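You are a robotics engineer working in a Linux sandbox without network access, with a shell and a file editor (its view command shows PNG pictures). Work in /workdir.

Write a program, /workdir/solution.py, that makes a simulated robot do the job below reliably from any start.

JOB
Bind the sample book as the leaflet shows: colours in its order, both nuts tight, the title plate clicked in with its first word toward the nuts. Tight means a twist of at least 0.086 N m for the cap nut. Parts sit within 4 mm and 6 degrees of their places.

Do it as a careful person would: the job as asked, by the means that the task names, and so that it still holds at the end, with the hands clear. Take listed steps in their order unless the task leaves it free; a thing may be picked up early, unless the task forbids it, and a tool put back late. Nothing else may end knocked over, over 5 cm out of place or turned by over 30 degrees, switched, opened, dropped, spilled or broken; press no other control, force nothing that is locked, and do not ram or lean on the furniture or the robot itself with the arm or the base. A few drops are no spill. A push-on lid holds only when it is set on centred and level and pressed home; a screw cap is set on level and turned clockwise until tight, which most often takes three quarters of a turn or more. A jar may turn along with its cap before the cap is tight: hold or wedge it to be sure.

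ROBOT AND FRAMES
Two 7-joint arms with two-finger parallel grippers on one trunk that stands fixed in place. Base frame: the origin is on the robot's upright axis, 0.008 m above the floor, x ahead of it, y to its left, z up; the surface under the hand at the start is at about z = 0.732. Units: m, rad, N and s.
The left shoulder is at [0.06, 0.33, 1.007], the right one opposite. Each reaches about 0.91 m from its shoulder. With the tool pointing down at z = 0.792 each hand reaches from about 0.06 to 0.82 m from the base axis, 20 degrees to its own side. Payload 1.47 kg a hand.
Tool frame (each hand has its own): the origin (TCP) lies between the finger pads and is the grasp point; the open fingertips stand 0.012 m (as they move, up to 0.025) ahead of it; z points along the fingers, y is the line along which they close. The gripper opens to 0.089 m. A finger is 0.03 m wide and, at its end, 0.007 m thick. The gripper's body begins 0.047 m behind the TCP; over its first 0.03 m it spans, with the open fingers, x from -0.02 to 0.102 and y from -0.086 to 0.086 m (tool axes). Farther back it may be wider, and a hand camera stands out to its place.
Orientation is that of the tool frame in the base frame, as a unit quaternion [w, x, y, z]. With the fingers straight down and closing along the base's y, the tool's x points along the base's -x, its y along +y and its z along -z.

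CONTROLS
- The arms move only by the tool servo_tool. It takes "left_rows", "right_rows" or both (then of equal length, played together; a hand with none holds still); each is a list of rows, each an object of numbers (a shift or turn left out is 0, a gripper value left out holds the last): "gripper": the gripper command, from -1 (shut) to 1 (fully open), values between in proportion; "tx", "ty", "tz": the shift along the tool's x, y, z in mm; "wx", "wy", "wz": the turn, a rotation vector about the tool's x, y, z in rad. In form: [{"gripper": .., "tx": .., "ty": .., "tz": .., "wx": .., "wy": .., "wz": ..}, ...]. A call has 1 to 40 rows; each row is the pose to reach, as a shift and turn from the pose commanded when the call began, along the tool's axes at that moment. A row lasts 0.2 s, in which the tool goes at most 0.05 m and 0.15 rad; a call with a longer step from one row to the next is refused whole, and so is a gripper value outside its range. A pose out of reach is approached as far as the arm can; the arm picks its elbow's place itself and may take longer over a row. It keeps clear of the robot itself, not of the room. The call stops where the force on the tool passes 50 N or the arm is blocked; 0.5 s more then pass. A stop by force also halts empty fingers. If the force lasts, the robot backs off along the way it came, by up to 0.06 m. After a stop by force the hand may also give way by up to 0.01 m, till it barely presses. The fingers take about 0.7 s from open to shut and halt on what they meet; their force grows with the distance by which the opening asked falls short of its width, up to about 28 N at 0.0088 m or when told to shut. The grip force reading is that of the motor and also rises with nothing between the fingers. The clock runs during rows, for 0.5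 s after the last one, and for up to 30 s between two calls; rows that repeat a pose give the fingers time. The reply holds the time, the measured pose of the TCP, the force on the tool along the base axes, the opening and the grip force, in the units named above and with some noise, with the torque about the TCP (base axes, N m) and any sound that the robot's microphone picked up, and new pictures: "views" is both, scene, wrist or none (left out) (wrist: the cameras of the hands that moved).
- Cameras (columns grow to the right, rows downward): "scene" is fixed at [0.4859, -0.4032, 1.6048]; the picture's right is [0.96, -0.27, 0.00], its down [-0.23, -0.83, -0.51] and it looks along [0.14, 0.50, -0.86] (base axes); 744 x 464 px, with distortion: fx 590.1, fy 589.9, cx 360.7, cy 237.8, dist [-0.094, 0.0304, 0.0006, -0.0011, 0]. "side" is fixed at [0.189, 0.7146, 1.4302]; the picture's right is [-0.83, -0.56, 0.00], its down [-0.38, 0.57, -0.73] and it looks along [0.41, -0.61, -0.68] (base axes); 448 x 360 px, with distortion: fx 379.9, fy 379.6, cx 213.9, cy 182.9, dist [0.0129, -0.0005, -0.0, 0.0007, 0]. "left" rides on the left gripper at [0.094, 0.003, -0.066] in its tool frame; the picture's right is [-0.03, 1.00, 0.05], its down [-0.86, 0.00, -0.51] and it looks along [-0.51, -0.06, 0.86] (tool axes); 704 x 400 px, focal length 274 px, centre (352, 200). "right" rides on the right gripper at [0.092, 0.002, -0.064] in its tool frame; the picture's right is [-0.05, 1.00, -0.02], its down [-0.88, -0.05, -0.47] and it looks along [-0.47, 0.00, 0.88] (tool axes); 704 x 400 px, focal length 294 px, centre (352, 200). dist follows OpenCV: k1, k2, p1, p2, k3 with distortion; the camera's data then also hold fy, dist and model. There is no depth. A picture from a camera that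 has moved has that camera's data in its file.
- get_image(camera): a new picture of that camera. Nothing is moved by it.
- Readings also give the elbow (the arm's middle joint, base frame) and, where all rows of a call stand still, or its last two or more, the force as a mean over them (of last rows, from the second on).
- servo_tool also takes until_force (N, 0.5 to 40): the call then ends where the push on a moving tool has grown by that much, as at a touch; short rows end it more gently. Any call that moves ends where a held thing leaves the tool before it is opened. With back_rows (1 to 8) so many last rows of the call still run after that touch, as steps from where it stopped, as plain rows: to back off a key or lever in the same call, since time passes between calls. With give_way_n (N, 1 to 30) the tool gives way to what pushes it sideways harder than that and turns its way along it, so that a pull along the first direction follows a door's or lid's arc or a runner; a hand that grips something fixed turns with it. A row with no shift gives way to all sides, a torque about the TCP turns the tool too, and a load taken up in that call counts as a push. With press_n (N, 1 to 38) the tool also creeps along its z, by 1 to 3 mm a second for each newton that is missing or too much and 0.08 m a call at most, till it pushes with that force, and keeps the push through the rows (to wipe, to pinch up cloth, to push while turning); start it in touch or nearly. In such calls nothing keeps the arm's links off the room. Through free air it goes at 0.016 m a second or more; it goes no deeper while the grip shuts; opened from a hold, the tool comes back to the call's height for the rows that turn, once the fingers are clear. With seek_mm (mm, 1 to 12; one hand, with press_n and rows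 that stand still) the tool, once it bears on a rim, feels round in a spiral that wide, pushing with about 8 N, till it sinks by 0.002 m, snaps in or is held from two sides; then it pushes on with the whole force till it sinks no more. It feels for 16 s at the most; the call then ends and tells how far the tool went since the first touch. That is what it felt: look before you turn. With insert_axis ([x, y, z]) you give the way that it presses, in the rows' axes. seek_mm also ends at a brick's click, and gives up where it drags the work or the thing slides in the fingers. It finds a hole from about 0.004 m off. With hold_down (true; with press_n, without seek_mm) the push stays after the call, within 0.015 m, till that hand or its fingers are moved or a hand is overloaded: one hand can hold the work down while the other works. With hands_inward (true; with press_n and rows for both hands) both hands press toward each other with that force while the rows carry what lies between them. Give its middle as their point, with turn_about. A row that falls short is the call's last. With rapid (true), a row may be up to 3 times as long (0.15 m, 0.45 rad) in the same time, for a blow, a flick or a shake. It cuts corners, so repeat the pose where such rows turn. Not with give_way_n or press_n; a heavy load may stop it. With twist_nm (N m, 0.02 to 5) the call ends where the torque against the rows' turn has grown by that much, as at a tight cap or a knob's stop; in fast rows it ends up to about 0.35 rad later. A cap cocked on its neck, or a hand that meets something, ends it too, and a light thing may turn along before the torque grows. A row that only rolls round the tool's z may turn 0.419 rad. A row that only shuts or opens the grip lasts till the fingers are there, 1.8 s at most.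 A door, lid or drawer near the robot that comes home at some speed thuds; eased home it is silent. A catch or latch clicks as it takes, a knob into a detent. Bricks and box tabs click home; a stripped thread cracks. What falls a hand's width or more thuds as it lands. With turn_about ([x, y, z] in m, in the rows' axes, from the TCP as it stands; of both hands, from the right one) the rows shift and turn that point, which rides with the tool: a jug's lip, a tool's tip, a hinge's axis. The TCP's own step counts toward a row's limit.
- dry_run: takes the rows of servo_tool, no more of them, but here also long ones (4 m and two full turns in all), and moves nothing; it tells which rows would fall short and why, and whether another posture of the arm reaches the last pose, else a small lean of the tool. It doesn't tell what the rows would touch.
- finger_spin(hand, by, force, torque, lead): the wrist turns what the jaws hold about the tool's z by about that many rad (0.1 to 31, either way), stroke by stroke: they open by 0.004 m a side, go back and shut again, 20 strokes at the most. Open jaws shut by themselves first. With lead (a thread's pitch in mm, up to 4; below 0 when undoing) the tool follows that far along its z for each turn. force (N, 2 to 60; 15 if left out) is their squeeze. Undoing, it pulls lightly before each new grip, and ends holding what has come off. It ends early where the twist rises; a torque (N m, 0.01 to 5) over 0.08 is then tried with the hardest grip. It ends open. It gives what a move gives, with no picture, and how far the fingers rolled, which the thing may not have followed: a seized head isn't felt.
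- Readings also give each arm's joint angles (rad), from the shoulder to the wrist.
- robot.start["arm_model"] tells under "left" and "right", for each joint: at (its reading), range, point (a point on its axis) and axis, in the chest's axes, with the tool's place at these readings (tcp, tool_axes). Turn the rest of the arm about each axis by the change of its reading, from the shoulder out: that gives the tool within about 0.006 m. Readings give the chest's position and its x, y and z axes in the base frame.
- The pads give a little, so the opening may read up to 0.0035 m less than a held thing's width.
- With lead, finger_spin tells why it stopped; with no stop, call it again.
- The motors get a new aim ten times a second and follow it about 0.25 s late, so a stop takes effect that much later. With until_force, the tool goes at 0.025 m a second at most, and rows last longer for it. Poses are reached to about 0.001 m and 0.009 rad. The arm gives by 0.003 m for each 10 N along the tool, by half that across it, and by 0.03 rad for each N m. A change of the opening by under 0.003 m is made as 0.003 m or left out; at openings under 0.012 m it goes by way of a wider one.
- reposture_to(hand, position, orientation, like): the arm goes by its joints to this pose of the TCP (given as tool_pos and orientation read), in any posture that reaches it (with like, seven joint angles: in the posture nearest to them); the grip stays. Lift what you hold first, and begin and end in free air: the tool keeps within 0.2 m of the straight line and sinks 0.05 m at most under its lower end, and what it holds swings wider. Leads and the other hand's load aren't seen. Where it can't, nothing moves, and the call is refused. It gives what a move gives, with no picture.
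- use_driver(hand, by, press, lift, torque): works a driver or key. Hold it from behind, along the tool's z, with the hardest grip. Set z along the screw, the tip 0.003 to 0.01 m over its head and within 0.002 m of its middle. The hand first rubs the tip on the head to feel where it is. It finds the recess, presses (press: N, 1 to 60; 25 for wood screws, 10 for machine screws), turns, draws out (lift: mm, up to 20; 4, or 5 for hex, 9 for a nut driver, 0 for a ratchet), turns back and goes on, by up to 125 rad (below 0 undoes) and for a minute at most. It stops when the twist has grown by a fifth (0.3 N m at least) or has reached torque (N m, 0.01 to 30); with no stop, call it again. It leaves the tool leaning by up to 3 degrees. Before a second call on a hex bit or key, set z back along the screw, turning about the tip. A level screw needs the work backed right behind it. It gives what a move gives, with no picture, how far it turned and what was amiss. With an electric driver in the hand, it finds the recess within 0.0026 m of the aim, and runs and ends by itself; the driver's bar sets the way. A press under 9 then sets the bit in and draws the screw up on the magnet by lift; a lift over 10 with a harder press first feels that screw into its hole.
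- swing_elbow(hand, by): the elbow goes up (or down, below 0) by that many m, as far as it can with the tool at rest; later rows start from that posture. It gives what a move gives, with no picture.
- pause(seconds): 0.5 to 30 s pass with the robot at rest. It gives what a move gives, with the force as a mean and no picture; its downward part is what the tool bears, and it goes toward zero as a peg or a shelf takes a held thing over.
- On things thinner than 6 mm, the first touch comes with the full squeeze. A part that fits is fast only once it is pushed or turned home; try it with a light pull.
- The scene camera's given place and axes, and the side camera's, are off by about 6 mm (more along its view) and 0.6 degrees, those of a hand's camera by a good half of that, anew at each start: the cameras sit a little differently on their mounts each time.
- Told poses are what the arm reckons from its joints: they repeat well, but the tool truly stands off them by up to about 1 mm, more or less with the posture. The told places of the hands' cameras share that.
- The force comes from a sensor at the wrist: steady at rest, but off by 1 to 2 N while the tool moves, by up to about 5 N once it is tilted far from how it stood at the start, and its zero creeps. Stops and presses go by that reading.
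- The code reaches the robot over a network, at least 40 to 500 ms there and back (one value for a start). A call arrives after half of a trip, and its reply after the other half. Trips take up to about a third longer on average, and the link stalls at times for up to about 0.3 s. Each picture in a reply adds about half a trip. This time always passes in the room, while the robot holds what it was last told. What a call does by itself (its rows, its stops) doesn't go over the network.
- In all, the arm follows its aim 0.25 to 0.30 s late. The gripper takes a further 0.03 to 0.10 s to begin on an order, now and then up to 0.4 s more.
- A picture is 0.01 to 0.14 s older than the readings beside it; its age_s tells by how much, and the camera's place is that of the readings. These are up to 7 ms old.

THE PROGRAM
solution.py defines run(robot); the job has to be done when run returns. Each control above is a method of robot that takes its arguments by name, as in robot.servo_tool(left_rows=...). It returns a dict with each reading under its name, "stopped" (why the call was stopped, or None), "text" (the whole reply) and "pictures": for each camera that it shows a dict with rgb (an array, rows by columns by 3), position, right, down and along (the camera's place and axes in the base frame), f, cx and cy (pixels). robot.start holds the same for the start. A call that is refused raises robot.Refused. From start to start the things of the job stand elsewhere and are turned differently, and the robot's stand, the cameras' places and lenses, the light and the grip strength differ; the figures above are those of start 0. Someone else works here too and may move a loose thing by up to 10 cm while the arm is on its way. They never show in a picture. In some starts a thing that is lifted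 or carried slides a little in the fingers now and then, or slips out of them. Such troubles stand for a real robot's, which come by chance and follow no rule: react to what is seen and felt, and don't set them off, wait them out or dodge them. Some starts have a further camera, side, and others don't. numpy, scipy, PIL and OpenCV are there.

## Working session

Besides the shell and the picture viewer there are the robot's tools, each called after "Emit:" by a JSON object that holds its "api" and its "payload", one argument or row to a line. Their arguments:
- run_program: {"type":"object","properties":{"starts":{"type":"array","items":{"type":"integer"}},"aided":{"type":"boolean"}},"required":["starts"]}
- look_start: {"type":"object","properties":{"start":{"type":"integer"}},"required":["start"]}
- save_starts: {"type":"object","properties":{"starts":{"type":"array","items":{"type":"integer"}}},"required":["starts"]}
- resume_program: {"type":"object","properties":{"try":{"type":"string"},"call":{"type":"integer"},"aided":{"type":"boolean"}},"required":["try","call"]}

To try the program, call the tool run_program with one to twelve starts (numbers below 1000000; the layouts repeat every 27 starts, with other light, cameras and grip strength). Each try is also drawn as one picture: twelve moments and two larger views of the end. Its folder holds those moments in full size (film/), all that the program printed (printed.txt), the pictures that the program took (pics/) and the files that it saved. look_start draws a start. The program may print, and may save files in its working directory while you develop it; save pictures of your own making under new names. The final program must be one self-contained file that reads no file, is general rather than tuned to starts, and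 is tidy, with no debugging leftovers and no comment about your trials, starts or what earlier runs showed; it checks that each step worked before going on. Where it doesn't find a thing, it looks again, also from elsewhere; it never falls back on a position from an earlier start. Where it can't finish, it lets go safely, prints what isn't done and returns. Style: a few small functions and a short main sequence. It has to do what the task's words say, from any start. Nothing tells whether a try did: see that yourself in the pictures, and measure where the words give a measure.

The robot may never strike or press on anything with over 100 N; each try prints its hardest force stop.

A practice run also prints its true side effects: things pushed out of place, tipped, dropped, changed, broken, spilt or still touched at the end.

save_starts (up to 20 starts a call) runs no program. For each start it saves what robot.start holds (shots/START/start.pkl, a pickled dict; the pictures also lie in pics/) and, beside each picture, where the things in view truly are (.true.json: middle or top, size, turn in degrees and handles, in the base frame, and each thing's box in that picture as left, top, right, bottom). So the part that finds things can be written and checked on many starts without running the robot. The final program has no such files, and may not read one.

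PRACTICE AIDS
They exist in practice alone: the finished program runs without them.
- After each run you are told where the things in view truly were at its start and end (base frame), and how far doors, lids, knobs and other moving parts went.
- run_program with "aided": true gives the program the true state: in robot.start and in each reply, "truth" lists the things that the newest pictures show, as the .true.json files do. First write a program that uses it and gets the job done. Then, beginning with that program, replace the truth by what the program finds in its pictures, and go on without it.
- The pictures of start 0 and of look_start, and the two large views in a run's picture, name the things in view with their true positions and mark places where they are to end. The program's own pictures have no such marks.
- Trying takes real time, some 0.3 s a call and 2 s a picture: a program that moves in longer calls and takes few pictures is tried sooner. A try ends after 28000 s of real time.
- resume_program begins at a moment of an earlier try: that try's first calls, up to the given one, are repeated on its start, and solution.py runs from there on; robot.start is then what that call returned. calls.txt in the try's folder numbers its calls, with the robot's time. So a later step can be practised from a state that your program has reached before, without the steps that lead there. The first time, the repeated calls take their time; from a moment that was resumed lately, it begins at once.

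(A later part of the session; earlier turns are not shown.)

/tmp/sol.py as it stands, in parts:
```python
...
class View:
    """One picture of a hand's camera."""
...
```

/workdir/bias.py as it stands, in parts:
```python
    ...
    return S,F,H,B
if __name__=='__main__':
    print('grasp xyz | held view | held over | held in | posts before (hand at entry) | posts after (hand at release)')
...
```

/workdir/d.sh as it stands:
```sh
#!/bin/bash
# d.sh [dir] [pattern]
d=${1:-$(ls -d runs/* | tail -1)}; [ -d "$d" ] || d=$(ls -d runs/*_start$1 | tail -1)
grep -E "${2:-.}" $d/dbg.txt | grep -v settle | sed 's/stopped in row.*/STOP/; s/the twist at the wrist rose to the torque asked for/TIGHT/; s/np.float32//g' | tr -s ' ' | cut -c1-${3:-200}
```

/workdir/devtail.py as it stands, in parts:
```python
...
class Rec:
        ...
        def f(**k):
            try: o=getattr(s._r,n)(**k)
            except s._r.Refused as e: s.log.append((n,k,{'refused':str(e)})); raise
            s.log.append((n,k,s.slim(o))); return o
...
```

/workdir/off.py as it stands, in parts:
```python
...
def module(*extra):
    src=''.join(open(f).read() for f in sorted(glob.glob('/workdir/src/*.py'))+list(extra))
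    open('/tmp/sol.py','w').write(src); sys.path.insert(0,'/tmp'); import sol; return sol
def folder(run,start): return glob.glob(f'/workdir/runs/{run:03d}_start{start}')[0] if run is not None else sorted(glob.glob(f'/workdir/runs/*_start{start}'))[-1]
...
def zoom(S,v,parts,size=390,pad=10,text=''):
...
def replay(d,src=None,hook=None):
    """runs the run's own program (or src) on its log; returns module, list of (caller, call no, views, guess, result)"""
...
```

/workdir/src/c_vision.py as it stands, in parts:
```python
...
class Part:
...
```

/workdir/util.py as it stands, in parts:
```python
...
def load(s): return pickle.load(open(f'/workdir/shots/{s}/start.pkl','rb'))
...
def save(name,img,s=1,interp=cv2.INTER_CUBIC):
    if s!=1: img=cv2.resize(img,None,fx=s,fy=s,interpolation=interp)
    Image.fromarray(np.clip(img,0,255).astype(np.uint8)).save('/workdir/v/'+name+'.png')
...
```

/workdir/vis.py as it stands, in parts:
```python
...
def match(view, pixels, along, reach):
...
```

Emit:
{"api": "run_program", "payload": {
  "starts": [40,41,42,43,44,45,46,47,48,49,50,64]
}}

```text
start 40: the program ran to its end; ended at 1657 s after 664 calls; force stops 0; side effects: none; picture: runs/037_start40/film.png
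truly, at the start (base frame, m): back cover middle [0.61, 0.024, 0.774], turned -51.0 degrees; green sample leaf middle [0.586, 0.351, 0.767], turned 80.0 degrees; spacer middle [0.627, -0.154, 0.768], turned 84.0 degrees; red sample leaf middle [0.622, 0.192, 0.767], turned 82.0 degrees; spacer middle [0.622, -0.202, 0.768], turned -119.0 degrees; blue sample leaf middle [0.73, 0.321, 0.767], turned 82.0 degrees; spacer middle [0.611, -0.254, 0.768], turned -84.0 degrees; yellow sample leaf middle [0.767, 0.153, 0.767], turned -101.0 degrees; spacer middle [0.606, -0.303, 0.768], turned 61.0 degrees; purple sample leaf middle [0.803, 0.3, 0.767], turned -98.0 degrees; spacer middle [0.707, -0.16, 0.768], turned -78.0 degrees; orange sample leaf middle [0.699, 0.17, 0.767], turned 78.0 degrees; spacer middle [0.696, -0.313, 0.768], turned 119.0 degrees; black sample leaf middle [0.545, 0.213, 0.767], turned 66.0 degrees; spacer middle [0.696, -0.258, 0.768], turned 63.0 degrees; front cover middle [0.655, 0.336, 0.768], turned -94.0 degrees
truly, at the end (base frame, m): back cover middle [0.391, 0.043, 0.774], turned 87.0 degrees; green sample leaf middle [0.391, 0.042, 0.755], turned 88.0 degrees; spacer middle [0.389, -0.008, 0.782], turned 87.0 degrees; red sample leaf middle [0.391, 0.042, 0.759], turned 87.0 degrees; spacer middle [0.388, -0.008, 0.769], turned -93.0 degrees; blue sample leaf middle [0.391, 0.042, 0.764], turned 87.0 degrees; spacer middle [0.388, -0.007, 0.764], turned -93.0 degrees; yellow sample leaf middle [0.391, 0.042, 0.769], turned 87.0 degrees; spacer middle [0.388, -0.008, 0.778], turned 87.0 degrees; purple sample leaf middle [0.391, 0.042, 0.774], turned 87.0 degrees; spacer middle [0.388, -0.008, 0.755], turned -92.0 degrees; orange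 sample leaf middle [0.391, 0.042, 0.779], turned 87.0 degrees; spacer middle [0.388, -0.007, 0.773], turned 87.0 degrees; black sample leaf middle [0.392, 0.042, 0.784], turned 87.0 degrees; spacer middle [0.388, -0.008, 0.76], turned 87.0 degrees; front cover middle [0.391, 0.043, 0.79], turned 87.0 degrees
spacer 1: the spacer has turned in the fingers
title plate: the title plate lies askew
The book is bound.

start 41: the program ran to its end; ended at 968 s after 581 calls; force stops 1, the hardest at 55 N; side effects: book nut was turned back after it was tightened; picture: runs/037_start41/film.png
truly, at the start (base frame, m): back cover middle [0.664, -0.025, 0.765], turned 9.0 degrees; green sample leaf middle [0.666, 0.166, 0.758], turned 80.0 degrees; spacer middle [0.736, -0.325, 0.758], turned -78.0 degrees; red sample leaf middle [0.766, 0.316, 0.758], turned 85.0 degrees; spacer middle [0.669, -0.208, 0.758], turned -115.0 degrees; blue sample leaf middle [0.837, 0.3, 0.758], turned 78.0 degrees; spacer middle [0.66, -0.266, 0.758], turned 66.0 degrees; yellow sample leaf middle [0.737, 0.156, 0.758], turned 85.0 degrees; spacer middle [0.648, -0.312, 0.758], turned 92.0 degrees; purple sample leaf middle [0.69, 0.325, 0.758], turned 80.0 degrees; spacer middle [0.767, -0.178, 0.758], turned -115.0 degrees; orange sample leaf middle [0.595, 0.181, 0.758], turned 73.0 degrees; spacer middle [0.757, -0.229, 0.758], turned 66.0 degrees; black sample leaf middle [0.624, 0.332, 0.758], turned 79.0 degrees; spacer middle [0.744, -0.28, 0.758], turned -73.0 degrees; front cover middle [0.809, 0.142, 0.759], turned -93.0 degrees
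truly, at the end (base frame, m): back cover middle [0.596, -0.209, 0.778], turned -112.0 degrees; green sample leaf middle [0.596, -0.21, 0.758], turned -113.0 degrees; spacer middle [0.617, -0.16, 0.769], turned 67.0 degrees; red sample leaf middle [0.597, -0.21, 0.763], turned -112.0 degrees; spacer middle [0.616, -0.161, 0.76], turned 68.0 degrees; blue sample leaf middle [0.597, -0.209, 0.768], turned -112.0 degrees; spacer middle [0.616, -0.161, 0.764], turned -112.0 degrees; yellow sample leaf middle [0.596, -0.208, 0.772], turned -113.0 degrees; spacer middle [0.617, -0.159, 0.784], turned -112.0 degrees; purple sample leaf middle [0.597, -0.208, 0.777], turned -113.0 degrees; spacer middle [0.617, -0.159, 0.779], turned 68.0 degrees; orange sample leaf middle [0.597, -0.208, 0.782], turned -112.0 degrees; spacer middle [0.616, -0.161, 0.755], turned -113.0 degrees; black sample leaf middle [0.598, -0.208, 0.787], turned -111.0 degrees; spacer middle [0.616, -0.16, 0.774], turned 68.0 degrees; front cover middle [0.596, -0.208, 0.792], turned -113.0 degrees
brass strip: the brass strip has turned in the fingers
first nut: the nut did not start on its post
first nut: the fingers met something beside the nut
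first nut: the nut did not start on its post
withdrawing: the right arm fell short (out of reach)
withdrawing: the right arm fell short (stopped in row 6 (right hand): the force on the tool passed its limit at 55 N (the readings are from after the stop); the commanded pose is now the measured one)
withdrawing: the right arm fell short (out of reach)
first nut: the right arm fell short (out of reach)
Not done: first nut, second nut, tightening the nuts, title plate

start 42: the program ran to its end; ended at 1501 s after 681 calls; force stops 0; side effects: none; picture: runs/037_start42/film.png
truly, at the start (base frame, m): back cover middle [0.61, 0.092, 0.771], turned 83.0 degrees; green sample leaf middle [0.554, 0.298, 0.765], turned 91.0 degrees; spacer middle [0.74, -0.206, 0.763], turned 103.0 degrees; red sample leaf middle [0.766, 0.279, 0.765], turned 89.0 degrees; spacer middle [0.655, -0.101, 0.763], turned 74.0 degrees; blue sample leaf middle [0.627, 0.291, 0.765], turned -89.0 degrees; spacer middle [0.657, -0.156, 0.763], turned -100.0 degrees; yellow sample leaf middle [0.78, 0.444, 0.765], turned -100.0 degrees; spacer middle [0.66, -0.204, 0.763], turned 112.0 degrees; purple sample leaf middle [0.696, 0.288, 0.765], turned 92.0 degrees; spacer middle [0.731, -0.043, 0.763], turned 79.0 degrees; orange sample leaf middle [0.562, 0.458, 0.765], turned 85.0 degrees; spacer middle [0.733, -0.099, 0.763], turned 110.0 degrees; black sample leaf middle [0.704, 0.45, 0.765], turned 89.0 degrees; spacer middle [0.732, -0.15, 0.763], turned 90.0 degrees; front cover middle [0.633, 0.455, 0.766], turned -89.0 degrees
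truly, at the end (base frame, m): back cover middle [0.39, 0.042, 0.771], turned 88.0 degrees; green sample leaf middle [0.39, 0.041, 0.752], turned 88.0 degrees; spacer middle [0.387, -0.01, 0.762], turned 88.0 degrees; red sample leaf middle [0.39, 0.041, 0.757], turned 88.0 degrees; spacer middle [0.387, -0.01, 0.771], turned 88.0 degrees; blue sample leaf middle [0.39, 0.042, 0.762], turned 88.0 degrees; spacer middle [0.387, -0.01, 0.776], turned -93.0 degrees; yellow sample leaf middle [0.39, 0.042, 0.767], turned 88.0 degrees; spacer middle [0.387, -0.01, 0.766], turned 88.0 degrees; purple sample leaf middle [0.39, 0.041, 0.772], turned 88.0 degrees; spacer middle [0.387, -0.01, 0.78], turned 87.0 degrees; orange sample leaf middle [0.39, 0.041, 0.777], turned 87.0 degrees; spacer middle [0.387, -0.01, 0.757], turned 88.0 degrees; black sample leaf middle [0.39, 0.041, 0.782], turned 88.0 degrees; spacer middle [0.387, -0.01, 0.752], turned 88.0 degrees; front cover middle [0.39, 0.042, 0.788], turned 87.0 degrees
spacer 4: the spacer has turned in the fingers
spacer 7: the spacer has turned in the fingers
title plate: the title plate is not on the book
The book is bound.

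start 43: the program ran to its end; ended at 1472 s after 671 calls; force stops 0; side effects: none; picture: runs/037_start43/film.png
truly, at the start (base frame, m): back cover middle [0.609, 0.088, 0.771], turned -153.0 degrees; green sample leaf middle [0.635, 0.494, 0.765], turned 78.0 degrees; spacer middle [0.639, -0.036, 0.765], turned -71.0 degrees; red sample leaf middle [0.749, 0.312, 0.765], turned 82.0 degrees; spacer middle [0.764, -0.139, 0.765], turned 122.0 degrees; blue sample leaf middle [0.679, 0.322, 0.765], turned 79.0 degrees; spacer middle [0.667, -0.128, 0.765], turned 107.0 degrees; yellow sample leaf middle [0.607, 0.334, 0.765], turned 84.0 degrees; spacer middle [0.683, -0.17, 0.765], turned -67.0 degrees; purple sample leaf middle [0.564, 0.499, 0.765], turned 71.0 degrees; spacer middle [0.71, -0.01, 0.765], turned -81.0 degrees; orange sample leaf middle [0.705, 0.473, 0.765], turned 81.0 degrees; spacer middle [0.727, -0.055, 0.765], turned 111.0 degrees; black sample leaf middle [0.771, 0.462, 0.765], turned 80.0 degrees; spacer middle [0.652, -0.086, 0.765], turned -52.0 degrees; front cover middle [0.539, 0.352, 0.765], turned -92.0 degrees
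truly, at the end (base frame, m): back cover middle [0.387, 0.04, 0.771], turned 87.0 degrees; green sample leaf middle [0.387, 0.039, 0.752], turned 87.0 degrees; spacer middle [0.384, -0.013, 0.776], turned -93.0 degrees; red sample leaf middle [0.387, 0.039, 0.757], turned 87.0 degrees; spacer middle [0.384, -0.013, 0.78], turned 87.0 degrees; blue sample leaf middle [0.387, 0.039, 0.762], turned 87.0 degrees; spacer middle [0.384, -0.013, 0.752], turned 87.0 degrees; yellow sample leaf middle [0.387, 0.039, 0.767], turned 87.0 degrees; spacer middle [0.384, -0.013, 0.762], turned -93.0 degrees; purple sample leaf middle [0.387, 0.039, 0.772], turned 87.0 degrees; spacer middle [0.384, -0.013, 0.766], turned -93.0 degrees; orange sample leaf middle [0.387, 0.039, 0.777], turned 87.0 degrees; spacer middle [0.384, -0.013, 0.757], turned 87.0 degrees; black sample leaf middle [0.387, 0.039, 0.782], turned 87.0 degrees; spacer middle [0.384, -0.013, 0.771], turned -93.0 degrees; front cover middle [0.388, 0.04, 0.788], turned 87.0 degrees
title plate: the title plate lies askew
title plate: the title plate is not on the book
The book is bound.

start 44: the program ran to its end; ended at 1635 s after 650 calls; force stops 0; side effects: none; picture: runs/037_start44/film.png
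truly, at the start (base frame, m): back cover middle [0.662, 0.057, 0.759], turned -3.0 degrees; green sample leaf middle [0.834, 0.423, 0.753], turned 88.0 degrees; spacer middle [0.751, -0.239, 0.752], turned 84.0 degrees; red sample leaf middle [0.651, 0.275, 0.753], turned 83.0 degrees; spacer middle [0.681, -0.117, 0.752], turned 114.0 degrees; blue sample leaf middle [0.815, 0.26, 0.753], turned 87.0 degrees; spacer middle [0.673, -0.176, 0.752], turned 55.0 degrees; yellow sample leaf middle [0.59, 0.445, 0.753], turned 85.0 degrees; spacer middle [0.662, -0.227, 0.752], turned 57.0 degrees; purple sample leaf middle [0.576, 0.289, 0.753], turned -109.0 degrees; spacer middle [0.771, -0.084, 0.752], turned -84.0 degrees; orange sample leaf middle [0.752, 0.425, 0.753], turned -88.0 degrees; spacer middle [0.763, -0.131, 0.752], turned 97.0 degrees; black sample leaf middle [0.675, 0.436, 0.753], turned -95.0 degrees; spacer middle [0.755, -0.187, 0.752], turned -112.0 degrees; front cover middle [0.732, 0.271, 0.753], turned -87.0 degrees
truly, at the end (base frame, m): back cover middle [0.383, 0.05, 0.759], turned 86.0 degrees; green sample leaf middle [0.384, 0.049, 0.739], turned 85.0 degrees; spacer middle [0.379, -0.001, 0.745], turned 85.0 degrees; red sample leaf middle [0.383, 0.049, 0.744], turned 85.0 degrees; spacer middle [0.379, -0.001, 0.763], turned 85.0 degrees; blue sample leaf middle [0.383, 0.049, 0.749], turned 86.0 degrees; spacer middle [0.38, -0.001, 0.758], turned 85.0 degrees; yellow sample leaf middle [0.384, 0.049, 0.754], turned 85.0 degrees; spacer middle [0.379, -0.001, 0.754], turned 85.0 degrees; purple sample leaf middle [0.384, 0.049, 0.759], turned 85.0 degrees; spacer middle [0.38, -0.001, 0.767], turned -95.0 degrees; orange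 sample leaf middle [0.384, 0.049, 0.764], turned 85.0 degrees; spacer middle [0.379, -0.001, 0.749], turned 86.0 degrees; black sample leaf middle [0.384, 0.049, 0.769], turned 85.0 degrees; spacer middle [0.38, -0.001, 0.74], turned -95.0 degrees; front cover middle [0.384, 0.05, 0.775], turned 85.0 degrees
title plate: the title plate lies askew
The book is bound.

start 45: the program ran to its end; ended at 1692 s after 731 calls; force stops 0; side effects: none; picture: runs/037_start45/film.png
truly, at the start (base frame, m): back cover middle [0.577, 0.07, 0.77], turned 15.0 degrees; green sample leaf middle [0.649, 0.234, 0.764], turned 85.0 degrees; spacer middle [0.635, -0.096, 0.763], turned -71.0 degrees; red sample leaf middle [0.694, 0.382, 0.764], turned 89.0 degrees; spacer middle [0.618, -0.141, 0.763], turned -101.0 degrees; blue sample leaf middle [0.729, 0.209, 0.764], turned 99.0 degrees; spacer middle [0.664, -0.273, 0.763], turned 65.0 degrees; yellow sample leaf middle [0.494, 0.275, 0.764], turned 68.0 degrees; spacer middle [0.583, -0.242, 0.763], turned -82.0 degrees; purple sample leaf middle [0.574, 0.251, 0.764], turned 77.0 degrees; spacer middle [0.714, -0.12, 0.763], turned 41.0 degrees; orange sample leaf middle [0.543, 0.425, 0.764], turned 79.0 degrees; spacer middle [0.702, -0.166, 0.763], turned -121.0 degrees; black sample leaf middle [0.62, 0.4, 0.764], turned 88.0 degrees; spacer middle [0.68, -0.216, 0.763], turned -93.0 degrees; front cover middle [0.772, 0.354, 0.764], turned 84.0 degrees
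truly, at the end (base frame, m): back cover middle [0.384, 0.038, 0.769], turned 89.0 degrees; green sample leaf middle [0.383, 0.037, 0.75], turned 90.0 degrees; spacer middle [0.383, -0.013, 0.769], turned -91.0 degrees; red sample leaf middle [0.384, 0.037, 0.755], turned 89.0 degrees; spacer middle [0.383, -0.013, 0.778], turned -91.0 degrees; blue sample leaf middle [0.384, 0.037, 0.76], turned 89.0 degrees; spacer middle [0.383, -0.013, 0.751], turned 89.0 degrees; yellow sample leaf middle [0.384, 0.037, 0.765], turned 89.0 degrees; spacer middle [0.383, -0.013, 0.774], turned -91.0 degrees; purple sample leaf middle [0.384, 0.037, 0.77], turned 89.0 degrees; spacer middle [0.383, -0.013, 0.76], turned 89.0 degrees; orange sample leaf middle [0.384, 0.037, 0.775], turned 89.0 degrees; spacer middle [0.383, -0.013, 0.765], turned -91.0 degrees; black sample leaf middle [0.384, 0.037, 0.78], turned 89.0 degrees; spacer middle [0.383, -0.013, 0.756], turned -91.0 degrees; front cover middle [0.385, 0.038, 0.785], turned 88.0 degrees
title plate: the title plate lies askew
title plate: the title plate is not on the book
title plate: no title plate is to be seen
title plate: the title plate is not on the book
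Not done: title plate

start 46: the program ran to its end; ended at 1351 s after 618 calls; force stops 0; side effects: none; picture: runs/037_start46/film.png
truly, at the start (base frame, m): back cover middle [0.581, 0.07, 0.773], turned 17.0 degrees; green sample leaf middle [0.529, 0.48, 0.767], turned 65.0 degrees; spacer middle [0.637, -0.018, 0.767], turned 112.0 degrees; red sample leaf middle [0.511, 0.319, 0.767], turned 68.0 degrees; spacer middle [0.641, -0.068, 0.767], turned 123.0 degrees; blue sample leaf middle [0.774, 0.455, 0.767], turned -103.0 degrees; spacer middle [0.645, -0.123, 0.767], turned -65.0 degrees; yellow sample leaf middle [0.69, 0.457, 0.767], turned 75.0 degrees; spacer middle [0.648, -0.182, 0.767], turned 84.0 degrees; purple sample leaf middle [0.68, 0.301, 0.767], turned 76.0 degrees; spacer middle [0.724, -0.012, 0.767], turned -84.0 degrees; orange sample leaf middle [0.609, 0.465, 0.767], turned 78.0 degrees; spacer middle [0.72, -0.067, 0.767], turned -91.0 degrees; black sample leaf middle [0.756, 0.292, 0.767], turned 66.0 degrees; spacer middle [0.737, -0.167, 0.767], turned -92.0 degrees; front cover middle [0.593, 0.306, 0.768], turned 61.0 degrees
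truly, at the end (base frame, m): back cover middle [0.388, 0.04, 0.773], turned 90.0 degrees; green sample leaf middle [0.388, 0.039, 0.754], turned 90.0 degrees; spacer middle [0.388, -0.013, 0.755], turned 90.0 degrees; red sample leaf middle [0.388, 0.039, 0.759], turned 90.0 degrees; spacer middle [0.389, -0.012, 0.773], turned 90.0 degrees; blue sample leaf middle [0.388, 0.039, 0.764], turned 90.0 degrees; spacer middle [0.388, -0.012, 0.778], turned -90.0 degrees; yellow sample leaf middle [0.388, 0.039, 0.769], turned 90.0 degrees; spacer middle [0.388, -0.012, 0.759], turned 90.0 degrees; purple sample leaf middle [0.388, 0.039, 0.774], turned 90.0 degrees; spacer middle [0.388, -0.012, 0.764], turned -90.0 degrees; orange sample leaf middle [0.389, 0.039, 0.779], turned 90.0 degrees; spacer middle [0.389, -0.012, 0.782], turned -91.0 degrees; black sample leaf middle [0.389, 0.039, 0.784], turned 89.0 degrees; spacer middle [0.389, -0.012, 0.768], turned -90.0 degrees; front cover middle [0.389, 0.04, 0.79], turned 89.0 degrees
The book is bound.

start 47: the program ran to its end; ended at 989 s after 504 calls; force stops 0; side effects: none; picture: runs/037_start47/film.png
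truly, at the start (base frame, m): back cover middle [0.608, 0.089, 0.76], turned -106.0 degrees; green sample leaf middle [0.764, 0.426, 0.753], turned 71.0 degrees; spacer middle [0.664, -0.069, 0.752], turned 86.0 degrees; red sample leaf middle [0.61, 0.457, 0.753], turned -115.0 degrees; spacer middle [0.667, -0.12, 0.752], turned 87.0 degrees; blue sample leaf middle [0.646, 0.289, 0.753], turned -101.0 degrees; spacer middle [0.674, -0.17, 0.752], turned -86.0 degrees; yellow sample leaf middle [0.689, 0.441, 0.753], turned 64.0 degrees; spacer middle [0.68, -0.228, 0.752], turned 112.0 degrees; purple sample leaf middle [0.571, 0.302, 0.753], turned 84.0 degrees; spacer middle [0.744, -0.062, 0.752], turned 81.0 degrees; orange sample leaf middle [0.791, 0.249, 0.753], turned 74.0 degrees; spacer middle [0.762, -0.224, 0.752], turned 101.0 degrees; black sample leaf middle [0.837, 0.412, 0.753], turned 70.0 degrees; spacer middle [0.758, -0.164, 0.752], turned 69.0 degrees; front cover middle [0.721, 0.268, 0.754], turned -105.0 degrees
truly, at the end (base frame, m): back cover middle [0.388, 0.038, 0.76], turned 91.0 degrees; green sample leaf middle [0.388, 0.037, 0.739], turned 91.0 degrees; spacer middle [0.389, -0.016, 0.75], turned 91.0 degrees; red sample leaf middle [0.388, 0.037, 0.744], turned 91.0 degrees; spacer middle [0.39, -0.016, 0.74], turned 91.0 degrees; blue sample leaf middle [0.389, 0.037, 0.749], turned 91.0 degrees; spacer middle [0.389, -0.017, 0.745], turned -89.0 degrees; yellow sample leaf middle [0.388, 0.037, 0.754], turned 91.0 degrees; spacer middle [0.389, -0.016, 0.755], turned 91.0 degrees; purple sample leaf middle [0.388, 0.037, 0.759], turned 91.0 degrees; spacer middle [0.389, -0.016, 0.76], turned 91.0 degrees; orange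 sample leaf middle [0.388, 0.037, 0.764], turned 91.0 degrees; spacer middle [0.389, -0.016, 0.765], turned 91.0 degrees; black sample leaf middle [0.388, 0.037, 0.768], turned 91.0 degrees; spacer middle [0.755, -0.149, 0.743], turned 93.0 degrees; front cover middle [0.735, 0.272, 0.754], turned -96.0 degrees
spacer 6: the spacer has turned in the fingers
spacer 7: the spacer has turned in the fingers
spacer 7: no spacer is to be seen
spacer 7: no spacer is to be seen
spacer 7: the spacer has turned in the fingers
Not done: spacer 7, front cover, brass strip, first nut, second nut, tightening the nuts, title plate

start 48: the program ran to its end; ended at 1678 s after 701 calls; force stops 0; side effects: none; picture: runs/037_start48/film.png
truly, at the start (base frame, m): back cover middle [0.611, -0.093, 0.772], turned 2.0 degrees; green sample leaf middle [0.566, 0.326, 0.766], turned 83.0 degrees; spacer middle [0.643, -0.181, 0.766], turned 86.0 degrees; red sample leaf middle [0.532, 0.166, 0.766], turned 73.0 degrees; spacer middle [0.635, -0.228, 0.766], turned 95.0 degrees; blue sample leaf middle [0.807, 0.273, 0.766], turned -107.0 degrees; spacer middle [0.633, -0.283, 0.766], turned -92.0 degrees; yellow sample leaf middle [0.725, 0.291, 0.766], turned 73.0 degrees; spacer middle [0.628, -0.33, 0.766], turned -99.0 degrees; purple sample leaf middle [0.772, 0.11, 0.766], turned 81.0 degrees; spacer middle [0.707, -0.341, 0.766], turned -94.0 degrees; orange sample leaf middle [0.616, 0.153, 0.766], turned 85.0 degrees; spacer middle [0.728, -0.239, 0.766], turned -83.0 degrees; black sample leaf middle [0.645, 0.307, 0.766], turned -103.0 degrees; spacer middle [0.72, -0.293, 0.766], turned 100.0 degrees; front cover middle [0.694, 0.135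, 0.767], turned 70.0 degrees
truly, at the end (base frame, m): back cover middle [0.385, 0.033, 0.772], turned 85.0 degrees; green sample leaf middle [0.385, 0.033, 0.753], turned 86.0 degrees; spacer middle [0.381, -0.018, 0.758], turned 86.0 degrees; red sample leaf middle [0.384, 0.033, 0.758], turned 86.0 degrees; spacer middle [0.381, -0.018, 0.781], turned 85.0 degrees; blue sample leaf middle [0.385, 0.033, 0.763], turned 85.0 degrees; spacer middle [0.381, -0.017, 0.754], turned -94.0 degrees; yellow sample leaf middle [0.385, 0.033, 0.768], turned 85.0 degrees; spacer middle [0.381, -0.017, 0.776], turned -95.0 degrees; purple sample leaf middle [0.385, 0.032, 0.773], turned 85.0 degrees; spacer middle [0.381, -0.017, 0.763], turned -95.0 degrees; orange sample leaf middle [0.385, 0.033, 0.778], turned 85.0 degrees; spacer middle [0.381, -0.017, 0.767], turned -95.0 degrees; black sample leaf middle [0.385, 0.032, 0.783], turned 85.0 degrees; spacer middle [0.381, -0.018, 0.772], turned 85.0 degrees; front cover middle [0.386, 0.033, 0.788], turned 85.0 degrees
first nut: the fingers did not close on the nut
title plate: the title plate lies askew
title plate: the fingers met something beside the title plate
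title plate: the fingers met something beside the title plate
The book is bound.

start 49: the program ran to its end; ended at 1559 s after 713 calls; force stops 0; side effects: none; picture: runs/037_start49/film.png
truly, at the start (base frame, m): back cover middle [0.587, 0.142, 0.771], turned -7.0 degrees; green sample leaf middle [0.676, 0.444, 0.764], turned -80.0 degrees; spacer middle [0.764, -0.199, 0.765], turned 83.0 degrees; red sample leaf middle [0.598, 0.43, 0.764], turned 100.0 degrees; spacer middle [0.677, -0.096, 0.765], turned -70.0 degrees; blue sample leaf middle [0.754, 0.452, 0.764], turned 99.0 degrees; spacer middle [0.679, -0.157, 0.765], turned 79.0 degrees; yellow sample leaf middle [0.685, 0.277, 0.764], turned 87.0 degrees; spacer middle [0.681, -0.201, 0.765], turned 59.0 degrees; purple sample leaf middle [0.532, 0.269, 0.764], turned -84.0 degrees; spacer middle [0.759, -0.041, 0.765], turned -69.0 degrees; orange sample leaf middle [0.763, 0.283, 0.764], turned 98.0 degrees; spacer middle [0.758, -0.091, 0.765], turned 95.0 degrees; black sample leaf middle [0.518, 0.424, 0.764], turned 105.0 degrees; spacer middle [0.76, -0.146, 0.765], turned 81.0 degrees; front cover middle [0.609, 0.271, 0.764], turned 96.0 degrees
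truly, at the end (base frame, m): back cover middle [0.385, 0.041, 0.771], turned 81.0 degrees; green sample leaf middle [0.385, 0.04, 0.752], turned 81.0 degrees; spacer middle [0.377, -0.01, 0.766], turned 81.0 degrees; red sample leaf middle [0.384, 0.041, 0.757], turned 82.0 degrees; spacer middle [0.377, -0.01, 0.771], turned -99.0 degrees; blue sample leaf middle [0.384, 0.041, 0.762], turned 81.0 degrees; spacer middle [0.376, -0.01, 0.757], turned 82.0 degrees; yellow sample leaf middle [0.385, 0.04, 0.767], turned 81.0 degrees; spacer middle [0.376, -0.01, 0.753], turned 81.0 degrees; purple sample leaf middle [0.385, 0.041, 0.772], turned 81.0 degrees; spacer middle [0.376, -0.01, 0.78], turned -99.0 degrees; orange sample leaf middle [0.385, 0.04, 0.777], turned 81.0 degrees; spacer middle [0.377, -0.01, 0.775], turned 81.0 degrees; black sample leaf middle [0.385, 0.04, 0.782], turned 81.0 degrees; spacer middle [0.377, -0.01, 0.762], turned 81.0 degrees; front cover middle [0.385, 0.041, 0.788], turned 81.0 degrees
second nut: the nut did not start on its post
title plate: the title plate lies askew
title plate: no title plate is to be seen
The book is bound.

start 50: the program ran to its end; ended at 1569 s after 626 calls; force stops 0; side effects: none; picture: runs/037_start50/film.png
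truly, at the start (base frame, m): back cover middle [0.554, 0.111, 0.766], turned -11.0 degrees; green sample leaf middle [0.727, 0.237, 0.759], turned 74.0 degrees; spacer middle [0.702, -0.228, 0.759], turned -81.0 degrees; red sample leaf middle [0.692, 0.395, 0.759], turned 77.0 degrees; spacer middle [0.613, -0.128, 0.759], turned 120.0 degrees; blue sample leaf middle [0.546, 0.43, 0.759], turned 77.0 degrees; spacer middle [0.616, -0.177, 0.759], turned 101.0 degrees; yellow sample leaf middle [0.585, 0.266, 0.759], turned 77.0 degrees; spacer middle [0.617, -0.23, 0.759], turned 99.0 degrees; purple sample leaf middle [0.618, 0.408, 0.759], turned 79.0 degrees; spacer middle [0.691, -0.073, 0.759], turned -76.0 degrees; orange sample leaf middle [0.761, 0.376, 0.759], turned 79.0 degrees; spacer middle [0.689, -0.127, 0.759], turned 97.0 degrees; black sample leaf middle [0.517, 0.28, 0.759], turned -100.0 degrees; spacer middle [0.693, -0.179, 0.759], turned 73.0 degrees; front cover middle [0.654, 0.254, 0.759], turned -107.0 degrees
truly, at the end (base frame, m): back cover middle [0.382, 0.037, 0.765], turned 76.0 degrees; green sample leaf middle [0.382, 0.036, 0.746], turned 76.0 degrees; spacer middle [0.37, -0.013, 0.752], turned -104.0 degrees; red sample leaf middle [0.382, 0.036, 0.751], turned 76.0 degrees; spacer middle [0.37, -0.013, 0.765], turned 76.0 degrees; blue sample leaf middle [0.382, 0.036, 0.756], turned 76.0 degrees; spacer middle [0.37, -0.013, 0.761], turned 76.0 degrees; yellow sample leaf middle [0.382, 0.036, 0.761], turned 76.0 degrees; spacer middle [0.37, -0.013, 0.774], turned 76.0 degrees; purple sample leaf middle [0.383, 0.036, 0.766], turned 76.0 degrees; spacer middle [0.37, -0.013, 0.747], turned -104.0 degrees; orange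 sample leaf middle [0.382, 0.036, 0.771], turned 76.0 degrees; spacer middle [0.37, -0.013, 0.77], turned 76.0 degrees; black sample leaf middle [0.382, 0.036, 0.776], turned 76.0 degrees; spacer middle [0.37, -0.013, 0.756], turned 76.0 degrees; front cover middle [0.382, 0.037, 0.782], turned 76.0 degrees
spacer 4: the spacer has turned in the fingers
The book is bound.

start 64: the program ran to its end; ended at 517 s after 295 calls; force stops 0; side effects: none; picture: runs/037_start64/film.png
truly, at the start (base frame, m): back cover middle [0.636, -0.015, 0.773], turned 141.0 degrees; green sample leaf middle [0.558, 0.207, 0.765], turned 66.0 degrees; spacer middle [0.616, -0.162, 0.764], turned 113.0 degrees; red sample leaf middle [0.75, 0.321, 0.765], turned 73.0 degrees; spacer middle [0.739, -0.299, 0.764], turned 111.0 degrees; blue sample leaf middle [0.825, 0.291, 0.765], turned 83.0 degrees; spacer middle [0.639, -0.258, 0.764], turned 77.0 degrees; yellow sample leaf middle [0.631, 0.178, 0.765], turned 77.0 degrees; spacer middle [0.647, -0.31, 0.764], turned -85.0 degrees; purple sample leaf middle [0.704, 0.164, 0.765], turned 84.0 degrees; spacer middle [0.71, -0.145, 0.764], turned -118.0 degrees; orange sample leaf middle [0.783, 0.138, 0.765], turned 71.0 degrees; spacer middle [0.714, -0.199, 0.764], turned -73.0 degrees; black sample leaf middle [0.674, 0.338, 0.765], turned -104.0 degrees; spacer middle [0.722, -0.248, 0.764], turned -46.0 degrees; front cover middle [0.599, 0.354, 0.765], turned 67.0 degrees
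truly, at the end (base frame, m): back cover middle [0.39, 0.035, 0.773], turned 88.0 degrees; green sample leaf middle [0.389, 0.034, 0.753], turned 89.0 degrees; spacer middle [0.616, -0.162, 0.764], turned 113.0 degrees; red sample leaf middle [0.39, 0.034, 0.758], turned 89.0 degrees; spacer middle [0.738, -0.299, 0.764], turned 111.0 degrees; blue sample leaf middle [0.39, 0.034, 0.763], turned 89.0 degrees; spacer middle [0.388, -0.02, 0.754], turned 88.0 degrees; yellow sample leaf middle [0.635, 0.174, 0.765], turned 82.0 degrees; spacer middle [0.647, -0.31, 0.764], turned -85.0 degrees; purple sample leaf middle [0.71, 0.166, 0.765], turned 89.0 degrees; spacer middle [0.709, -0.145, 0.764], turned -118.0 degrees; orange sample leaf middle [0.791, 0.146, 0.765], turned 75.0 degrees; spacer middle [0.714, -0.199, 0.764], turned -73.0 degrees; black sample leaf middle [0.666, 0.337, 0.765], turned -99.0 degrees; spacer middle [0.388, -0.02, 0.759], turned -91.0 degrees; front cover middle [0.59, 0.346, 0.765], turned 72.0 degrees
spacer 1: the spacer has turned in the fingers
spacer 3: the spacer has turned in the fingers
spacer 3: the spacer has turned in the fingers
spacer 3: the spacer has turned in the fingers
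spacer 3: the spacer has turned in the fingers
Not done: spacer 3, leaf 4, spacer 4, leaf 5, spacer 5, leaf 6, spacer 6, leaf 7, spacer 7, front cover, brass strip, first nut, second nut, tightening the nuts, title plate
```

```bash
cd /workdir; for d in runs/037*; do echo "$(basename $d) $(stat -c %y $d/solution.py | cut -c9-19) $(( $(stat -c %Y $d/film) - $(stat -c %Y $d/solution.py) ))s"; done
```

```text
037_start40 05 05:45:45 5531s
037_start41 05 05:45:46 2060s
037_start42 05 05:46:22 4631s
037_start43 05 05:47:05 6134s
037_start44 05 05:45:46 5518s
037_start45 05 05:46:20 5655s
037_start46 05 05:47:00 5453s
037_start47 05 05:45:46 1263s
037_start48 05 05:46:23 6408s
037_start49 05 05:47:02 6683s
037_start50 05 05:47:07 6419s
037_start64 05 05:46:24 690s
```

```bash
cd /workdir && cat > cache.py <<'E'
# python cache.py run : replays every start of the run and keeps the fits (with views) in /tmp/fits_run_start.pkl
import io,contextlib,os
from off import *
def light(v): return dict(file=v.file,side=v.arm.side,hand=v.hand,opening=v.opening,held=v.held and vars(v.held),told=v.told,focal=v.focal,middle=v.middle,err=v.arm.camera_error,table=v.arm.table)
def build(d):
    def hook(S):
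        init=S.View.__init__
        def i2(v,p,a): init(v,p,a); v.file=p['file']
        S.View.__init__=i2
    with contextlib.redirect_stdout(io.StringIO()): S,F=replay(d,hook=hook)
    pickle.dump(([(n,i,[light(v) for v in vs],vars(g),vars(o)) for n,i,vs,g,o in F],{i:light(v) for i,v in S.V.items()}),open(d+'/fits.pkl','wb'))
def view(S,l):
    v=S.View.__new__(S.View); v.arm=types.SimpleNamespace(camera_error=l['err'],table=l['table'],side=l['side'],sign=1 if l['side']=='left' else -1)
    v.hand,v.opening,v.told,v.focal,v.middle=l['hand'],l['opening'],l['told'],l['focal'],l['middle']; v.held=l['held'] and S.Part(**l['held'])
    v.rgb=cv2.GaussianBlur(np.asarray(Image.open(l['file']).convert('RGB'),np.float32)/255,(0,0),0.6); v.lab=cv2.cvtColor(v.rgb,cv2.COLOR_RGB2Lab); return v
def fits(run,start): return pickle.load(open(folder(run,start)+'/fits.pkl','rb'))
def starts(run): return [int(d.split('start')[1]) for d in sorted(glob.glob(f'/workdir/runs/{run:03d}_*'))]
if __name__=='__main__':
    for d in sys.argv[1:]: build(d)
E
time (ls -d runs/037_* | OMP_NUM_THREADS=1 xargs -P2 -n1 python cache.py); for s in 64 47; do ./d.sh $s '==|!!|grasp|held|caught' 100 | grep -B5 '!!' | grep -v '^--' | head -36; done
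```

```text
 held [-44.2 0.3 -17.2 -10. 1.9 -3.7] 0.89
 held [-44.3 0.4 -17.7 -10.2 4.5 -4.9] 0.78
== spacer 1 165.1 106
 grasp [ 0.5 0.2 -17.9 3137.5 -7.2 0.4] -0.0003 22.4 [0.1, 0.2, 0.5]
 held [ 1.6 -0. -18.4 -3137.2 -10.3 5.7] 0.45
!! spacer 1: the spacer has turned in the fingers 116
 grasp [ -1.2 0.6 -18.9 3141.3 -2.2 3.9] -0.0003 22.5 [-0.1, 0.1, 0.4]
 held [ -1. 0.1 -19. -3136.2 1.1 6.5] 0.55
 held [ -0.8 0. -19.3 -3135.4 0.3 7.6] 0.59
 caught 6.6
 held [ -0.5 0. -19.1 -3135.4 -10.3 7.5] 0.46
!! spacer 3: the spacer has turned in the fingers 225
== spacer 3 404.8 230
 grasp [ -1. 0.2 -19.6 -3138.8 -7.8 2.7] -0.0003 25.0 [0.3, 0.1, 0.5]
 held [ -0.6 -0. -19.8 -3137.4 -5.4 4.4] 0.52
 held [ -0.9 0. -19.7 -3137.8 2.5 4.2] 0.55
 held [ -0.5 0. -20.1 -3138.1 -9.3 4.4] 0.5
!! spacer 3: the spacer has turned in the fingers 247
== spacer 3 439.5 252
 grasp [ -0.7 -0.2 -19.6 3136.7 -0.2 5.7] -0.0003 25.2 [0.0, 0.1, 0.3]
 held [ -0.3 -0.1 -20. 3139.4 6.4 -1.9] 0.55
 held [ -0.2 -0.2 -20.3 3141. 6.8 -0.6] 0.58
 held [ 0.5 0. -20.3 3140.7 -3.1 -0.6] 0.45
!! spacer 3: the spacer has turned in the fingers 269
== spacer 3 474.5 274
 grasp [ -0.6 -0.6 -18.2 -3138. -2.8 -0.4] -0.0003 22.3 [0.0, -0.2, 0.3]
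 held [ -0.2 -0.1 -18.5 3138.9 -4.3 -3.1] 0.48
!! spacer 3: the spacer has turned in the fingers 284
 held [-44.7 0.2 -16.9 -1.1 7.7 0.9] 0.95
 held [-44.6 -0.1 -16.9 -1.6 7.3 -1. ] 0.85
== spacer 6 605.2 330
 grasp [ 0. -0.4 -17.8 3138.4 -1.5 -1.4] -0.0005 22.4 [0.5, -0.1, 0.1]
 held [ 0.3 0.4 -18.1 -3140.1 125.2 2.3] 0.37
!! spacer 6: the spacer has turned in the fingers 340
 held [-43.6 0.4 -18. -7.2 3.7 -2.2] 0.78
 held [-43.9 0.3 -17.8 -7.8 2.4 -3.8] 0.74
== spacer 7 745.6 391
 grasp [ 0.6 -0. -19.1 3138.7 5.8 2.6] -0.0005 23.6 [0.6, -0.1, -0.4]
 held [ 0.9 0.1 -19.5 -3140.3 130.9 1.5] 0.37
!! spacer 7: the spacer has turned in the fingers 409
== spacer 7 793.2 414
!! spacer 7: no spacer is to be seen 440
== spacer 7 850.4 441
!! spacer 7: no spacer is to be seen 467
== spacer 7 909.7 468
 grasp [ 0.9 -0. -19.4 -3140.5 7.2 4. ] -0.0005 22.5 [0.2, -0.1, -0.3]
 held [ 1. 0.1 -19.8 -3138.9 130.4 3. ] 0.38
!! spacer 7: the spacer has turned in the fingers 486
real	8m46.788s
user	16m9.286s
sys	0m31.411s
```

```bash
cd /workdir && cat > hv.py <<'E'
# python hv.py run start:call ... : last fit at these calls
from cache import *
S=module(); ims=[]; run=int(sys.argv[1])
for a in sys.argv[2:]:
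    s,c=map(int,a.split(':')); F,V=fits(run,s); n,i,vs,g,o=[f for f in F if f[1]<=c][-1]
    for l in vs[-1:]: ims.append(zoom(S,view(S,l),[S.Part(**o)],size=320,pad=15,text=f'{s}:{i}')[50:-50])
save('a',tile(ims,4))
E
grep -h '!!.*turned' runs/037_start{40,41,42,50}/dbg.txt; python hv.py 37 64:115 64:224 64:246 64:283 47:339 47:408 47:485 $(for s in 40 41 42 50; do grep -h '!!.*turned' runs/037_start$s/dbg.txt | awk -v s=$s '{print s":"$NF-1}'; done)
```

```text
!! spacer 1: the spacer has turned in the fingers 123
!! brass strip: the brass strip has turned in the fingers 435
!! spacer 4: the spacer has turned in the fingers 263
!! spacer 7: the spacer has turned in the fingers 417
!! spacer 4: the spacer has turned in the fingers 236
```

View /workdir/v/a.png

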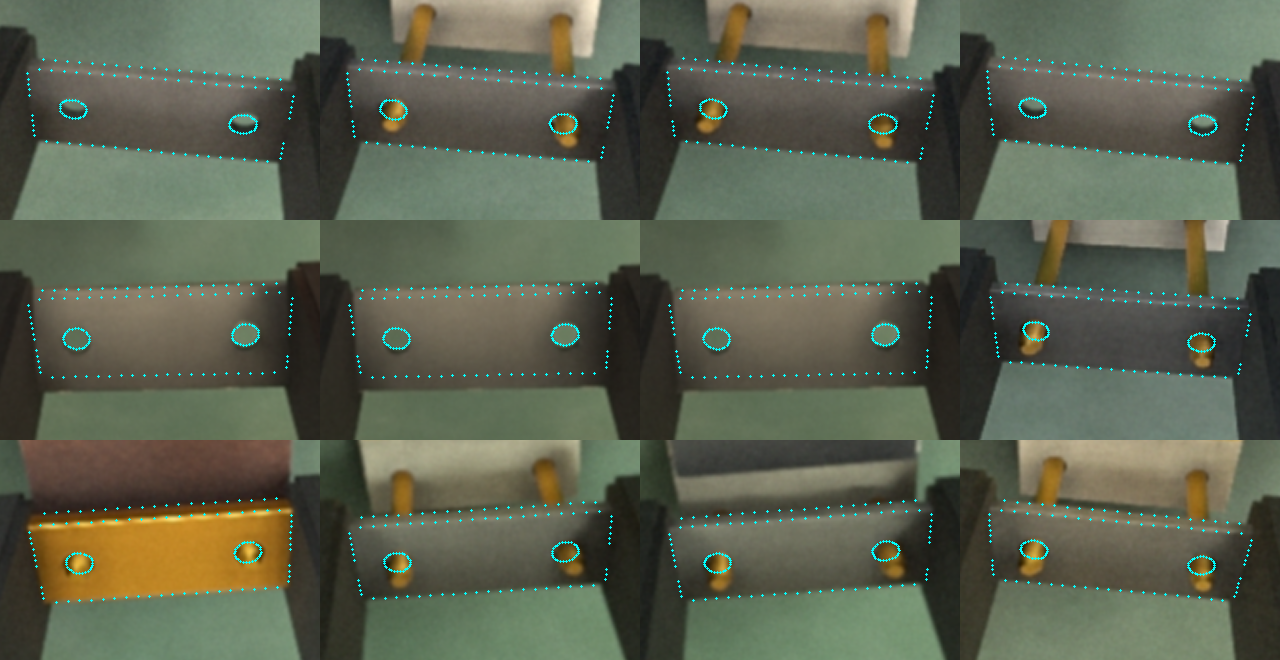

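```bash
cd /workdir && cat > slips.py <<'E'
import sys,glob,re,numpy as np
for d in sorted(glob.glob(f'runs/{int(sys.argv[1]):03d}_*')):
    last=None
    for l in open(d+'/dbg.txt'):
        if l.startswith('=='): step=l.strip()
        m=re.match(r'\s+(grasp|held) \[(.*?)\] (\S+)',l)
        if m:
            v=np.array(m.group(2).split(),float)
            if m.group(1)=='held' and (np.linalg.norm((v-last)[[0,2]])>2.0 or abs(v[4]-last[4])>40): print(d[-2:],step,k,np.round((v-last)[[0,1,2,4]],1).tolist(),m.group(3))
            k=0 if m.group(1)=='grasp' else k+1
            last=v
E
python slips.py 37; for s in 40 42 43 44 45 48 49 46 50; do echo "-- $s"; ./d.sh $s '==|!!|grasp|held|seat|laid|press' 75 | sed -n '/== title/,$p' | grep -v == | head -7 | cut -c1-60 | sed 's/title plate: the title plate//' | paste -sd' '; done
```

```text
42 == spacer 4 477.9 268 0 [0.8, 0.9, -0.7, 95.4] 0.62
42 == spacer 4 477.9 268 2 [-0.6, 0.1, 0.6, -95.2] 0.52
44 == title plate 1556.2 609 0 [-5.6, 0.5, -1.2, -9.7] 0.88
47 == spacer 6 605.2 330 0 [0.3, 0.8, -0.3, 126.7] 0.37
47 == spacer 7 745.6 391 0 [0.3, 0.1, -0.4, 125.1] 0.37
47 == spacer 7 909.7 468 0 [0.1, 0.1, -0.4, 123.2] 0.38
49 == title plate 1510.1 679 0 [-4.3, 0.2, -0.9, -18.3] 0.81
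50 == leaf 3 264.4 158 0 [-0.3, 0.1, 1.7, 94.7] 0.95
-- 40
 grasp [ 0.1 0.1 -23.2 2.8 2.8 -0.5] -0.0006 26.9 [-0.8, -1.  held [ 1.3 0.3 -22.7 -1.7 -13.5 -1.1] 0.88  seat [ -0.3 0. 4.3 0.5 -66.3 0.1] 0.99  held [ 1.2 0.2 -22.9 0.5 -15.9 -1.4] 0.94  laid [ -4.6 -2. -1.3 -0.5 48.6 -16.3] 0.71 !!  lies askew 618  grasp [ 0.9 0. -24.4 -3137.4 -4.7 -1. ] -0.0006 27.1 [-0.9,
-- 42
 grasp [ 0.8 -0.3 -22.4 3135.2 -2.8 0.5] -0.0005 27.2 [-0.3,  held [ 1. 0.2 -22.3 3138.3 10.5 0.1] 0.84  seat [ -0.5 -0. 3.9 -0.3 -56.4 -0.2] 0.99  held [ 1.4 0.2 -22.5 3138.2 19.4 0.3] 0.85 !!  is not on the book 645  grasp [ 1. -0.8 -25.5 -3139.6 3.9 5.7] -0.0001 21.6 [-0.5,   held [ 1.4 -0.2 -26. -3140.6 -11.1 -0.1] 0.72
-- 43
 grasp [ -0.2 -0. -25.3 3.8 -1.4 -1.4] -0.0004 22.8 [-0.7, -  held [ 0.9 0.3 -25.3 0.4 -9.3 -0.2] 0.82  seat [ -0. -0.2 4.8 0.3 -68.5 0.1] 0.99  held [ 1.2 -0.1 -25.3 2.1 -14.6 -0.9] 0.88  laid [ -1.8 -1.2 -0.9 -17. 49.1 -6. ] 0.79 !!  lies askew 600  grasp [ 0.6 -0.8 -26.3 3137.8 1.7 -2.5] -0.0004 22.4 [-0.9,
-- 44
 grasp [ 0.2 -0.2 -22.5 -3139.1 -0. 0. ] -0.0006 27.9 [0.4,   held [ 1.7 -0.1 -22. -3138.5 11.5 -0.5] 0.91  seat [ -0. 0. 4. -0.1 -65.5 0.2] 0.99  held [ 1.4 0.2 -22.2 -3138.8 16.1 -0. ] 0.96  laid [ 2.9 -0.5 2.6 25.4 62.4 -7. ] 0.93 !!  lies askew 608  grasp [ -0.6 -0.3 -25.8 3139.8 -1.3 -0.4] -0.0002 27.7 [0.7
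-- 45
 grasp [ 0.4 -0.5 -23.1 1.7 1.4 -1.5] -0.0005 25.3 [-1.4, -1  held [ 1.5 0.1 -22.6 0.8 -10.1 -0.6] 0.78  seat [ -0.1 -0.9 3.9 -12.4 -62.2 0.7] 0.99  held [ 1.9 -0. -22.7 0.4 -10.1 -0.6] 0.89  laid [-4.8 1.4 -2.1 17.2 51.4 11.3] 0.58 !!  lies askew 635  grasp [ 0.3 -0.2 -26. 3141.6 -4.1 3.5] -0.0003 27.2 [-0.3, 
-- 48
 grasp [ 0.4 -0.3 -22.6 -2.6 -0.3 -2.8] -0.0007 27.4 [0.1, -  held [ 0.8 0.1 -22.5 -3.8 -10.5 -0.9] 0.84  seat [ -0.1 -0.1 4.2 0.2 -67.2 0.1] 0.99  held [ 1.3 -0.1 -22.6 -4.5 -14.1 -1.5] 0.95  laid [ -4. -2. -1.3 2.3 47.1 -20.7] 0.65 !!  lies askew 644 !! title plate: the fingers met something beside the title p
-- 49
 grasp [ -0.1 0.5 -22.6 3140.9 1.3 -1.5] -0.0006 27.7 [-1.4,  held [ 1.3 -0.1 -22.4 3138.1 13.9 -0.2] 0.93  seat [ -0.2 0.1 3.9 -0.3 -62.5 -0.1] 0.99  held [ 1.4 -0.3 -22.4 3138.8 23.2 0.1] 0.97  laid [-0.7 1.9 -2.9 37.6 52.7 24.7] 0.59 !!  lies askew 644 !! title plate: no title plate is to be seen 678
-- 46
 grasp [ 0.3 -0.2 -22.8 -0.8 2.8 0.4] -0.0005 21.8 [-0.4, 0.  held [ 1.2 0.1 -22.9 4.2 -3.3 0.1] 0.87  seat [ -0.1 -0.9 4.1 -8.9 -66.7 0.5] 0.99  held [ 1.8 -0.1 -23.1 5.1 -8.9 0.8] 0.93  laid [-1.4 -0.3 1.7 15.7 51.1 5.1] 0.94 press None [389.2, 51.7, 822.0, -1583.4, 66.5, 3.8] [-0.8, 0 press snap [388.6, 51.3, 820.4, -1579.4, 67.9, -3.1] [-0.6, 
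-- 50
 grasp [ 0.2 0.1 -22.2 -3138.3 -2.8 2.9] -0.0005 24.7 [0.2,   held [ 0.4 0.3 -22.6 3134.8 2.3 0.8] 0.83  seat [ -0.2 0.8 4.9 1.2 -72.7 0.4] 0.99  held [ 0.4 0.1 -23. 3135.7 6.6 1.2] 0.88  laid [-1.3 1.5 -0.9 30.5 48.2 33.5] 0.75 press None [386.2, 47.1, 813.4, -1811.9, 68.0, -2.5] [-0.8,  press snap [386.0, 46.6, 812.1, -1811.7, 68.7, 3.1] [-0.2, -
```

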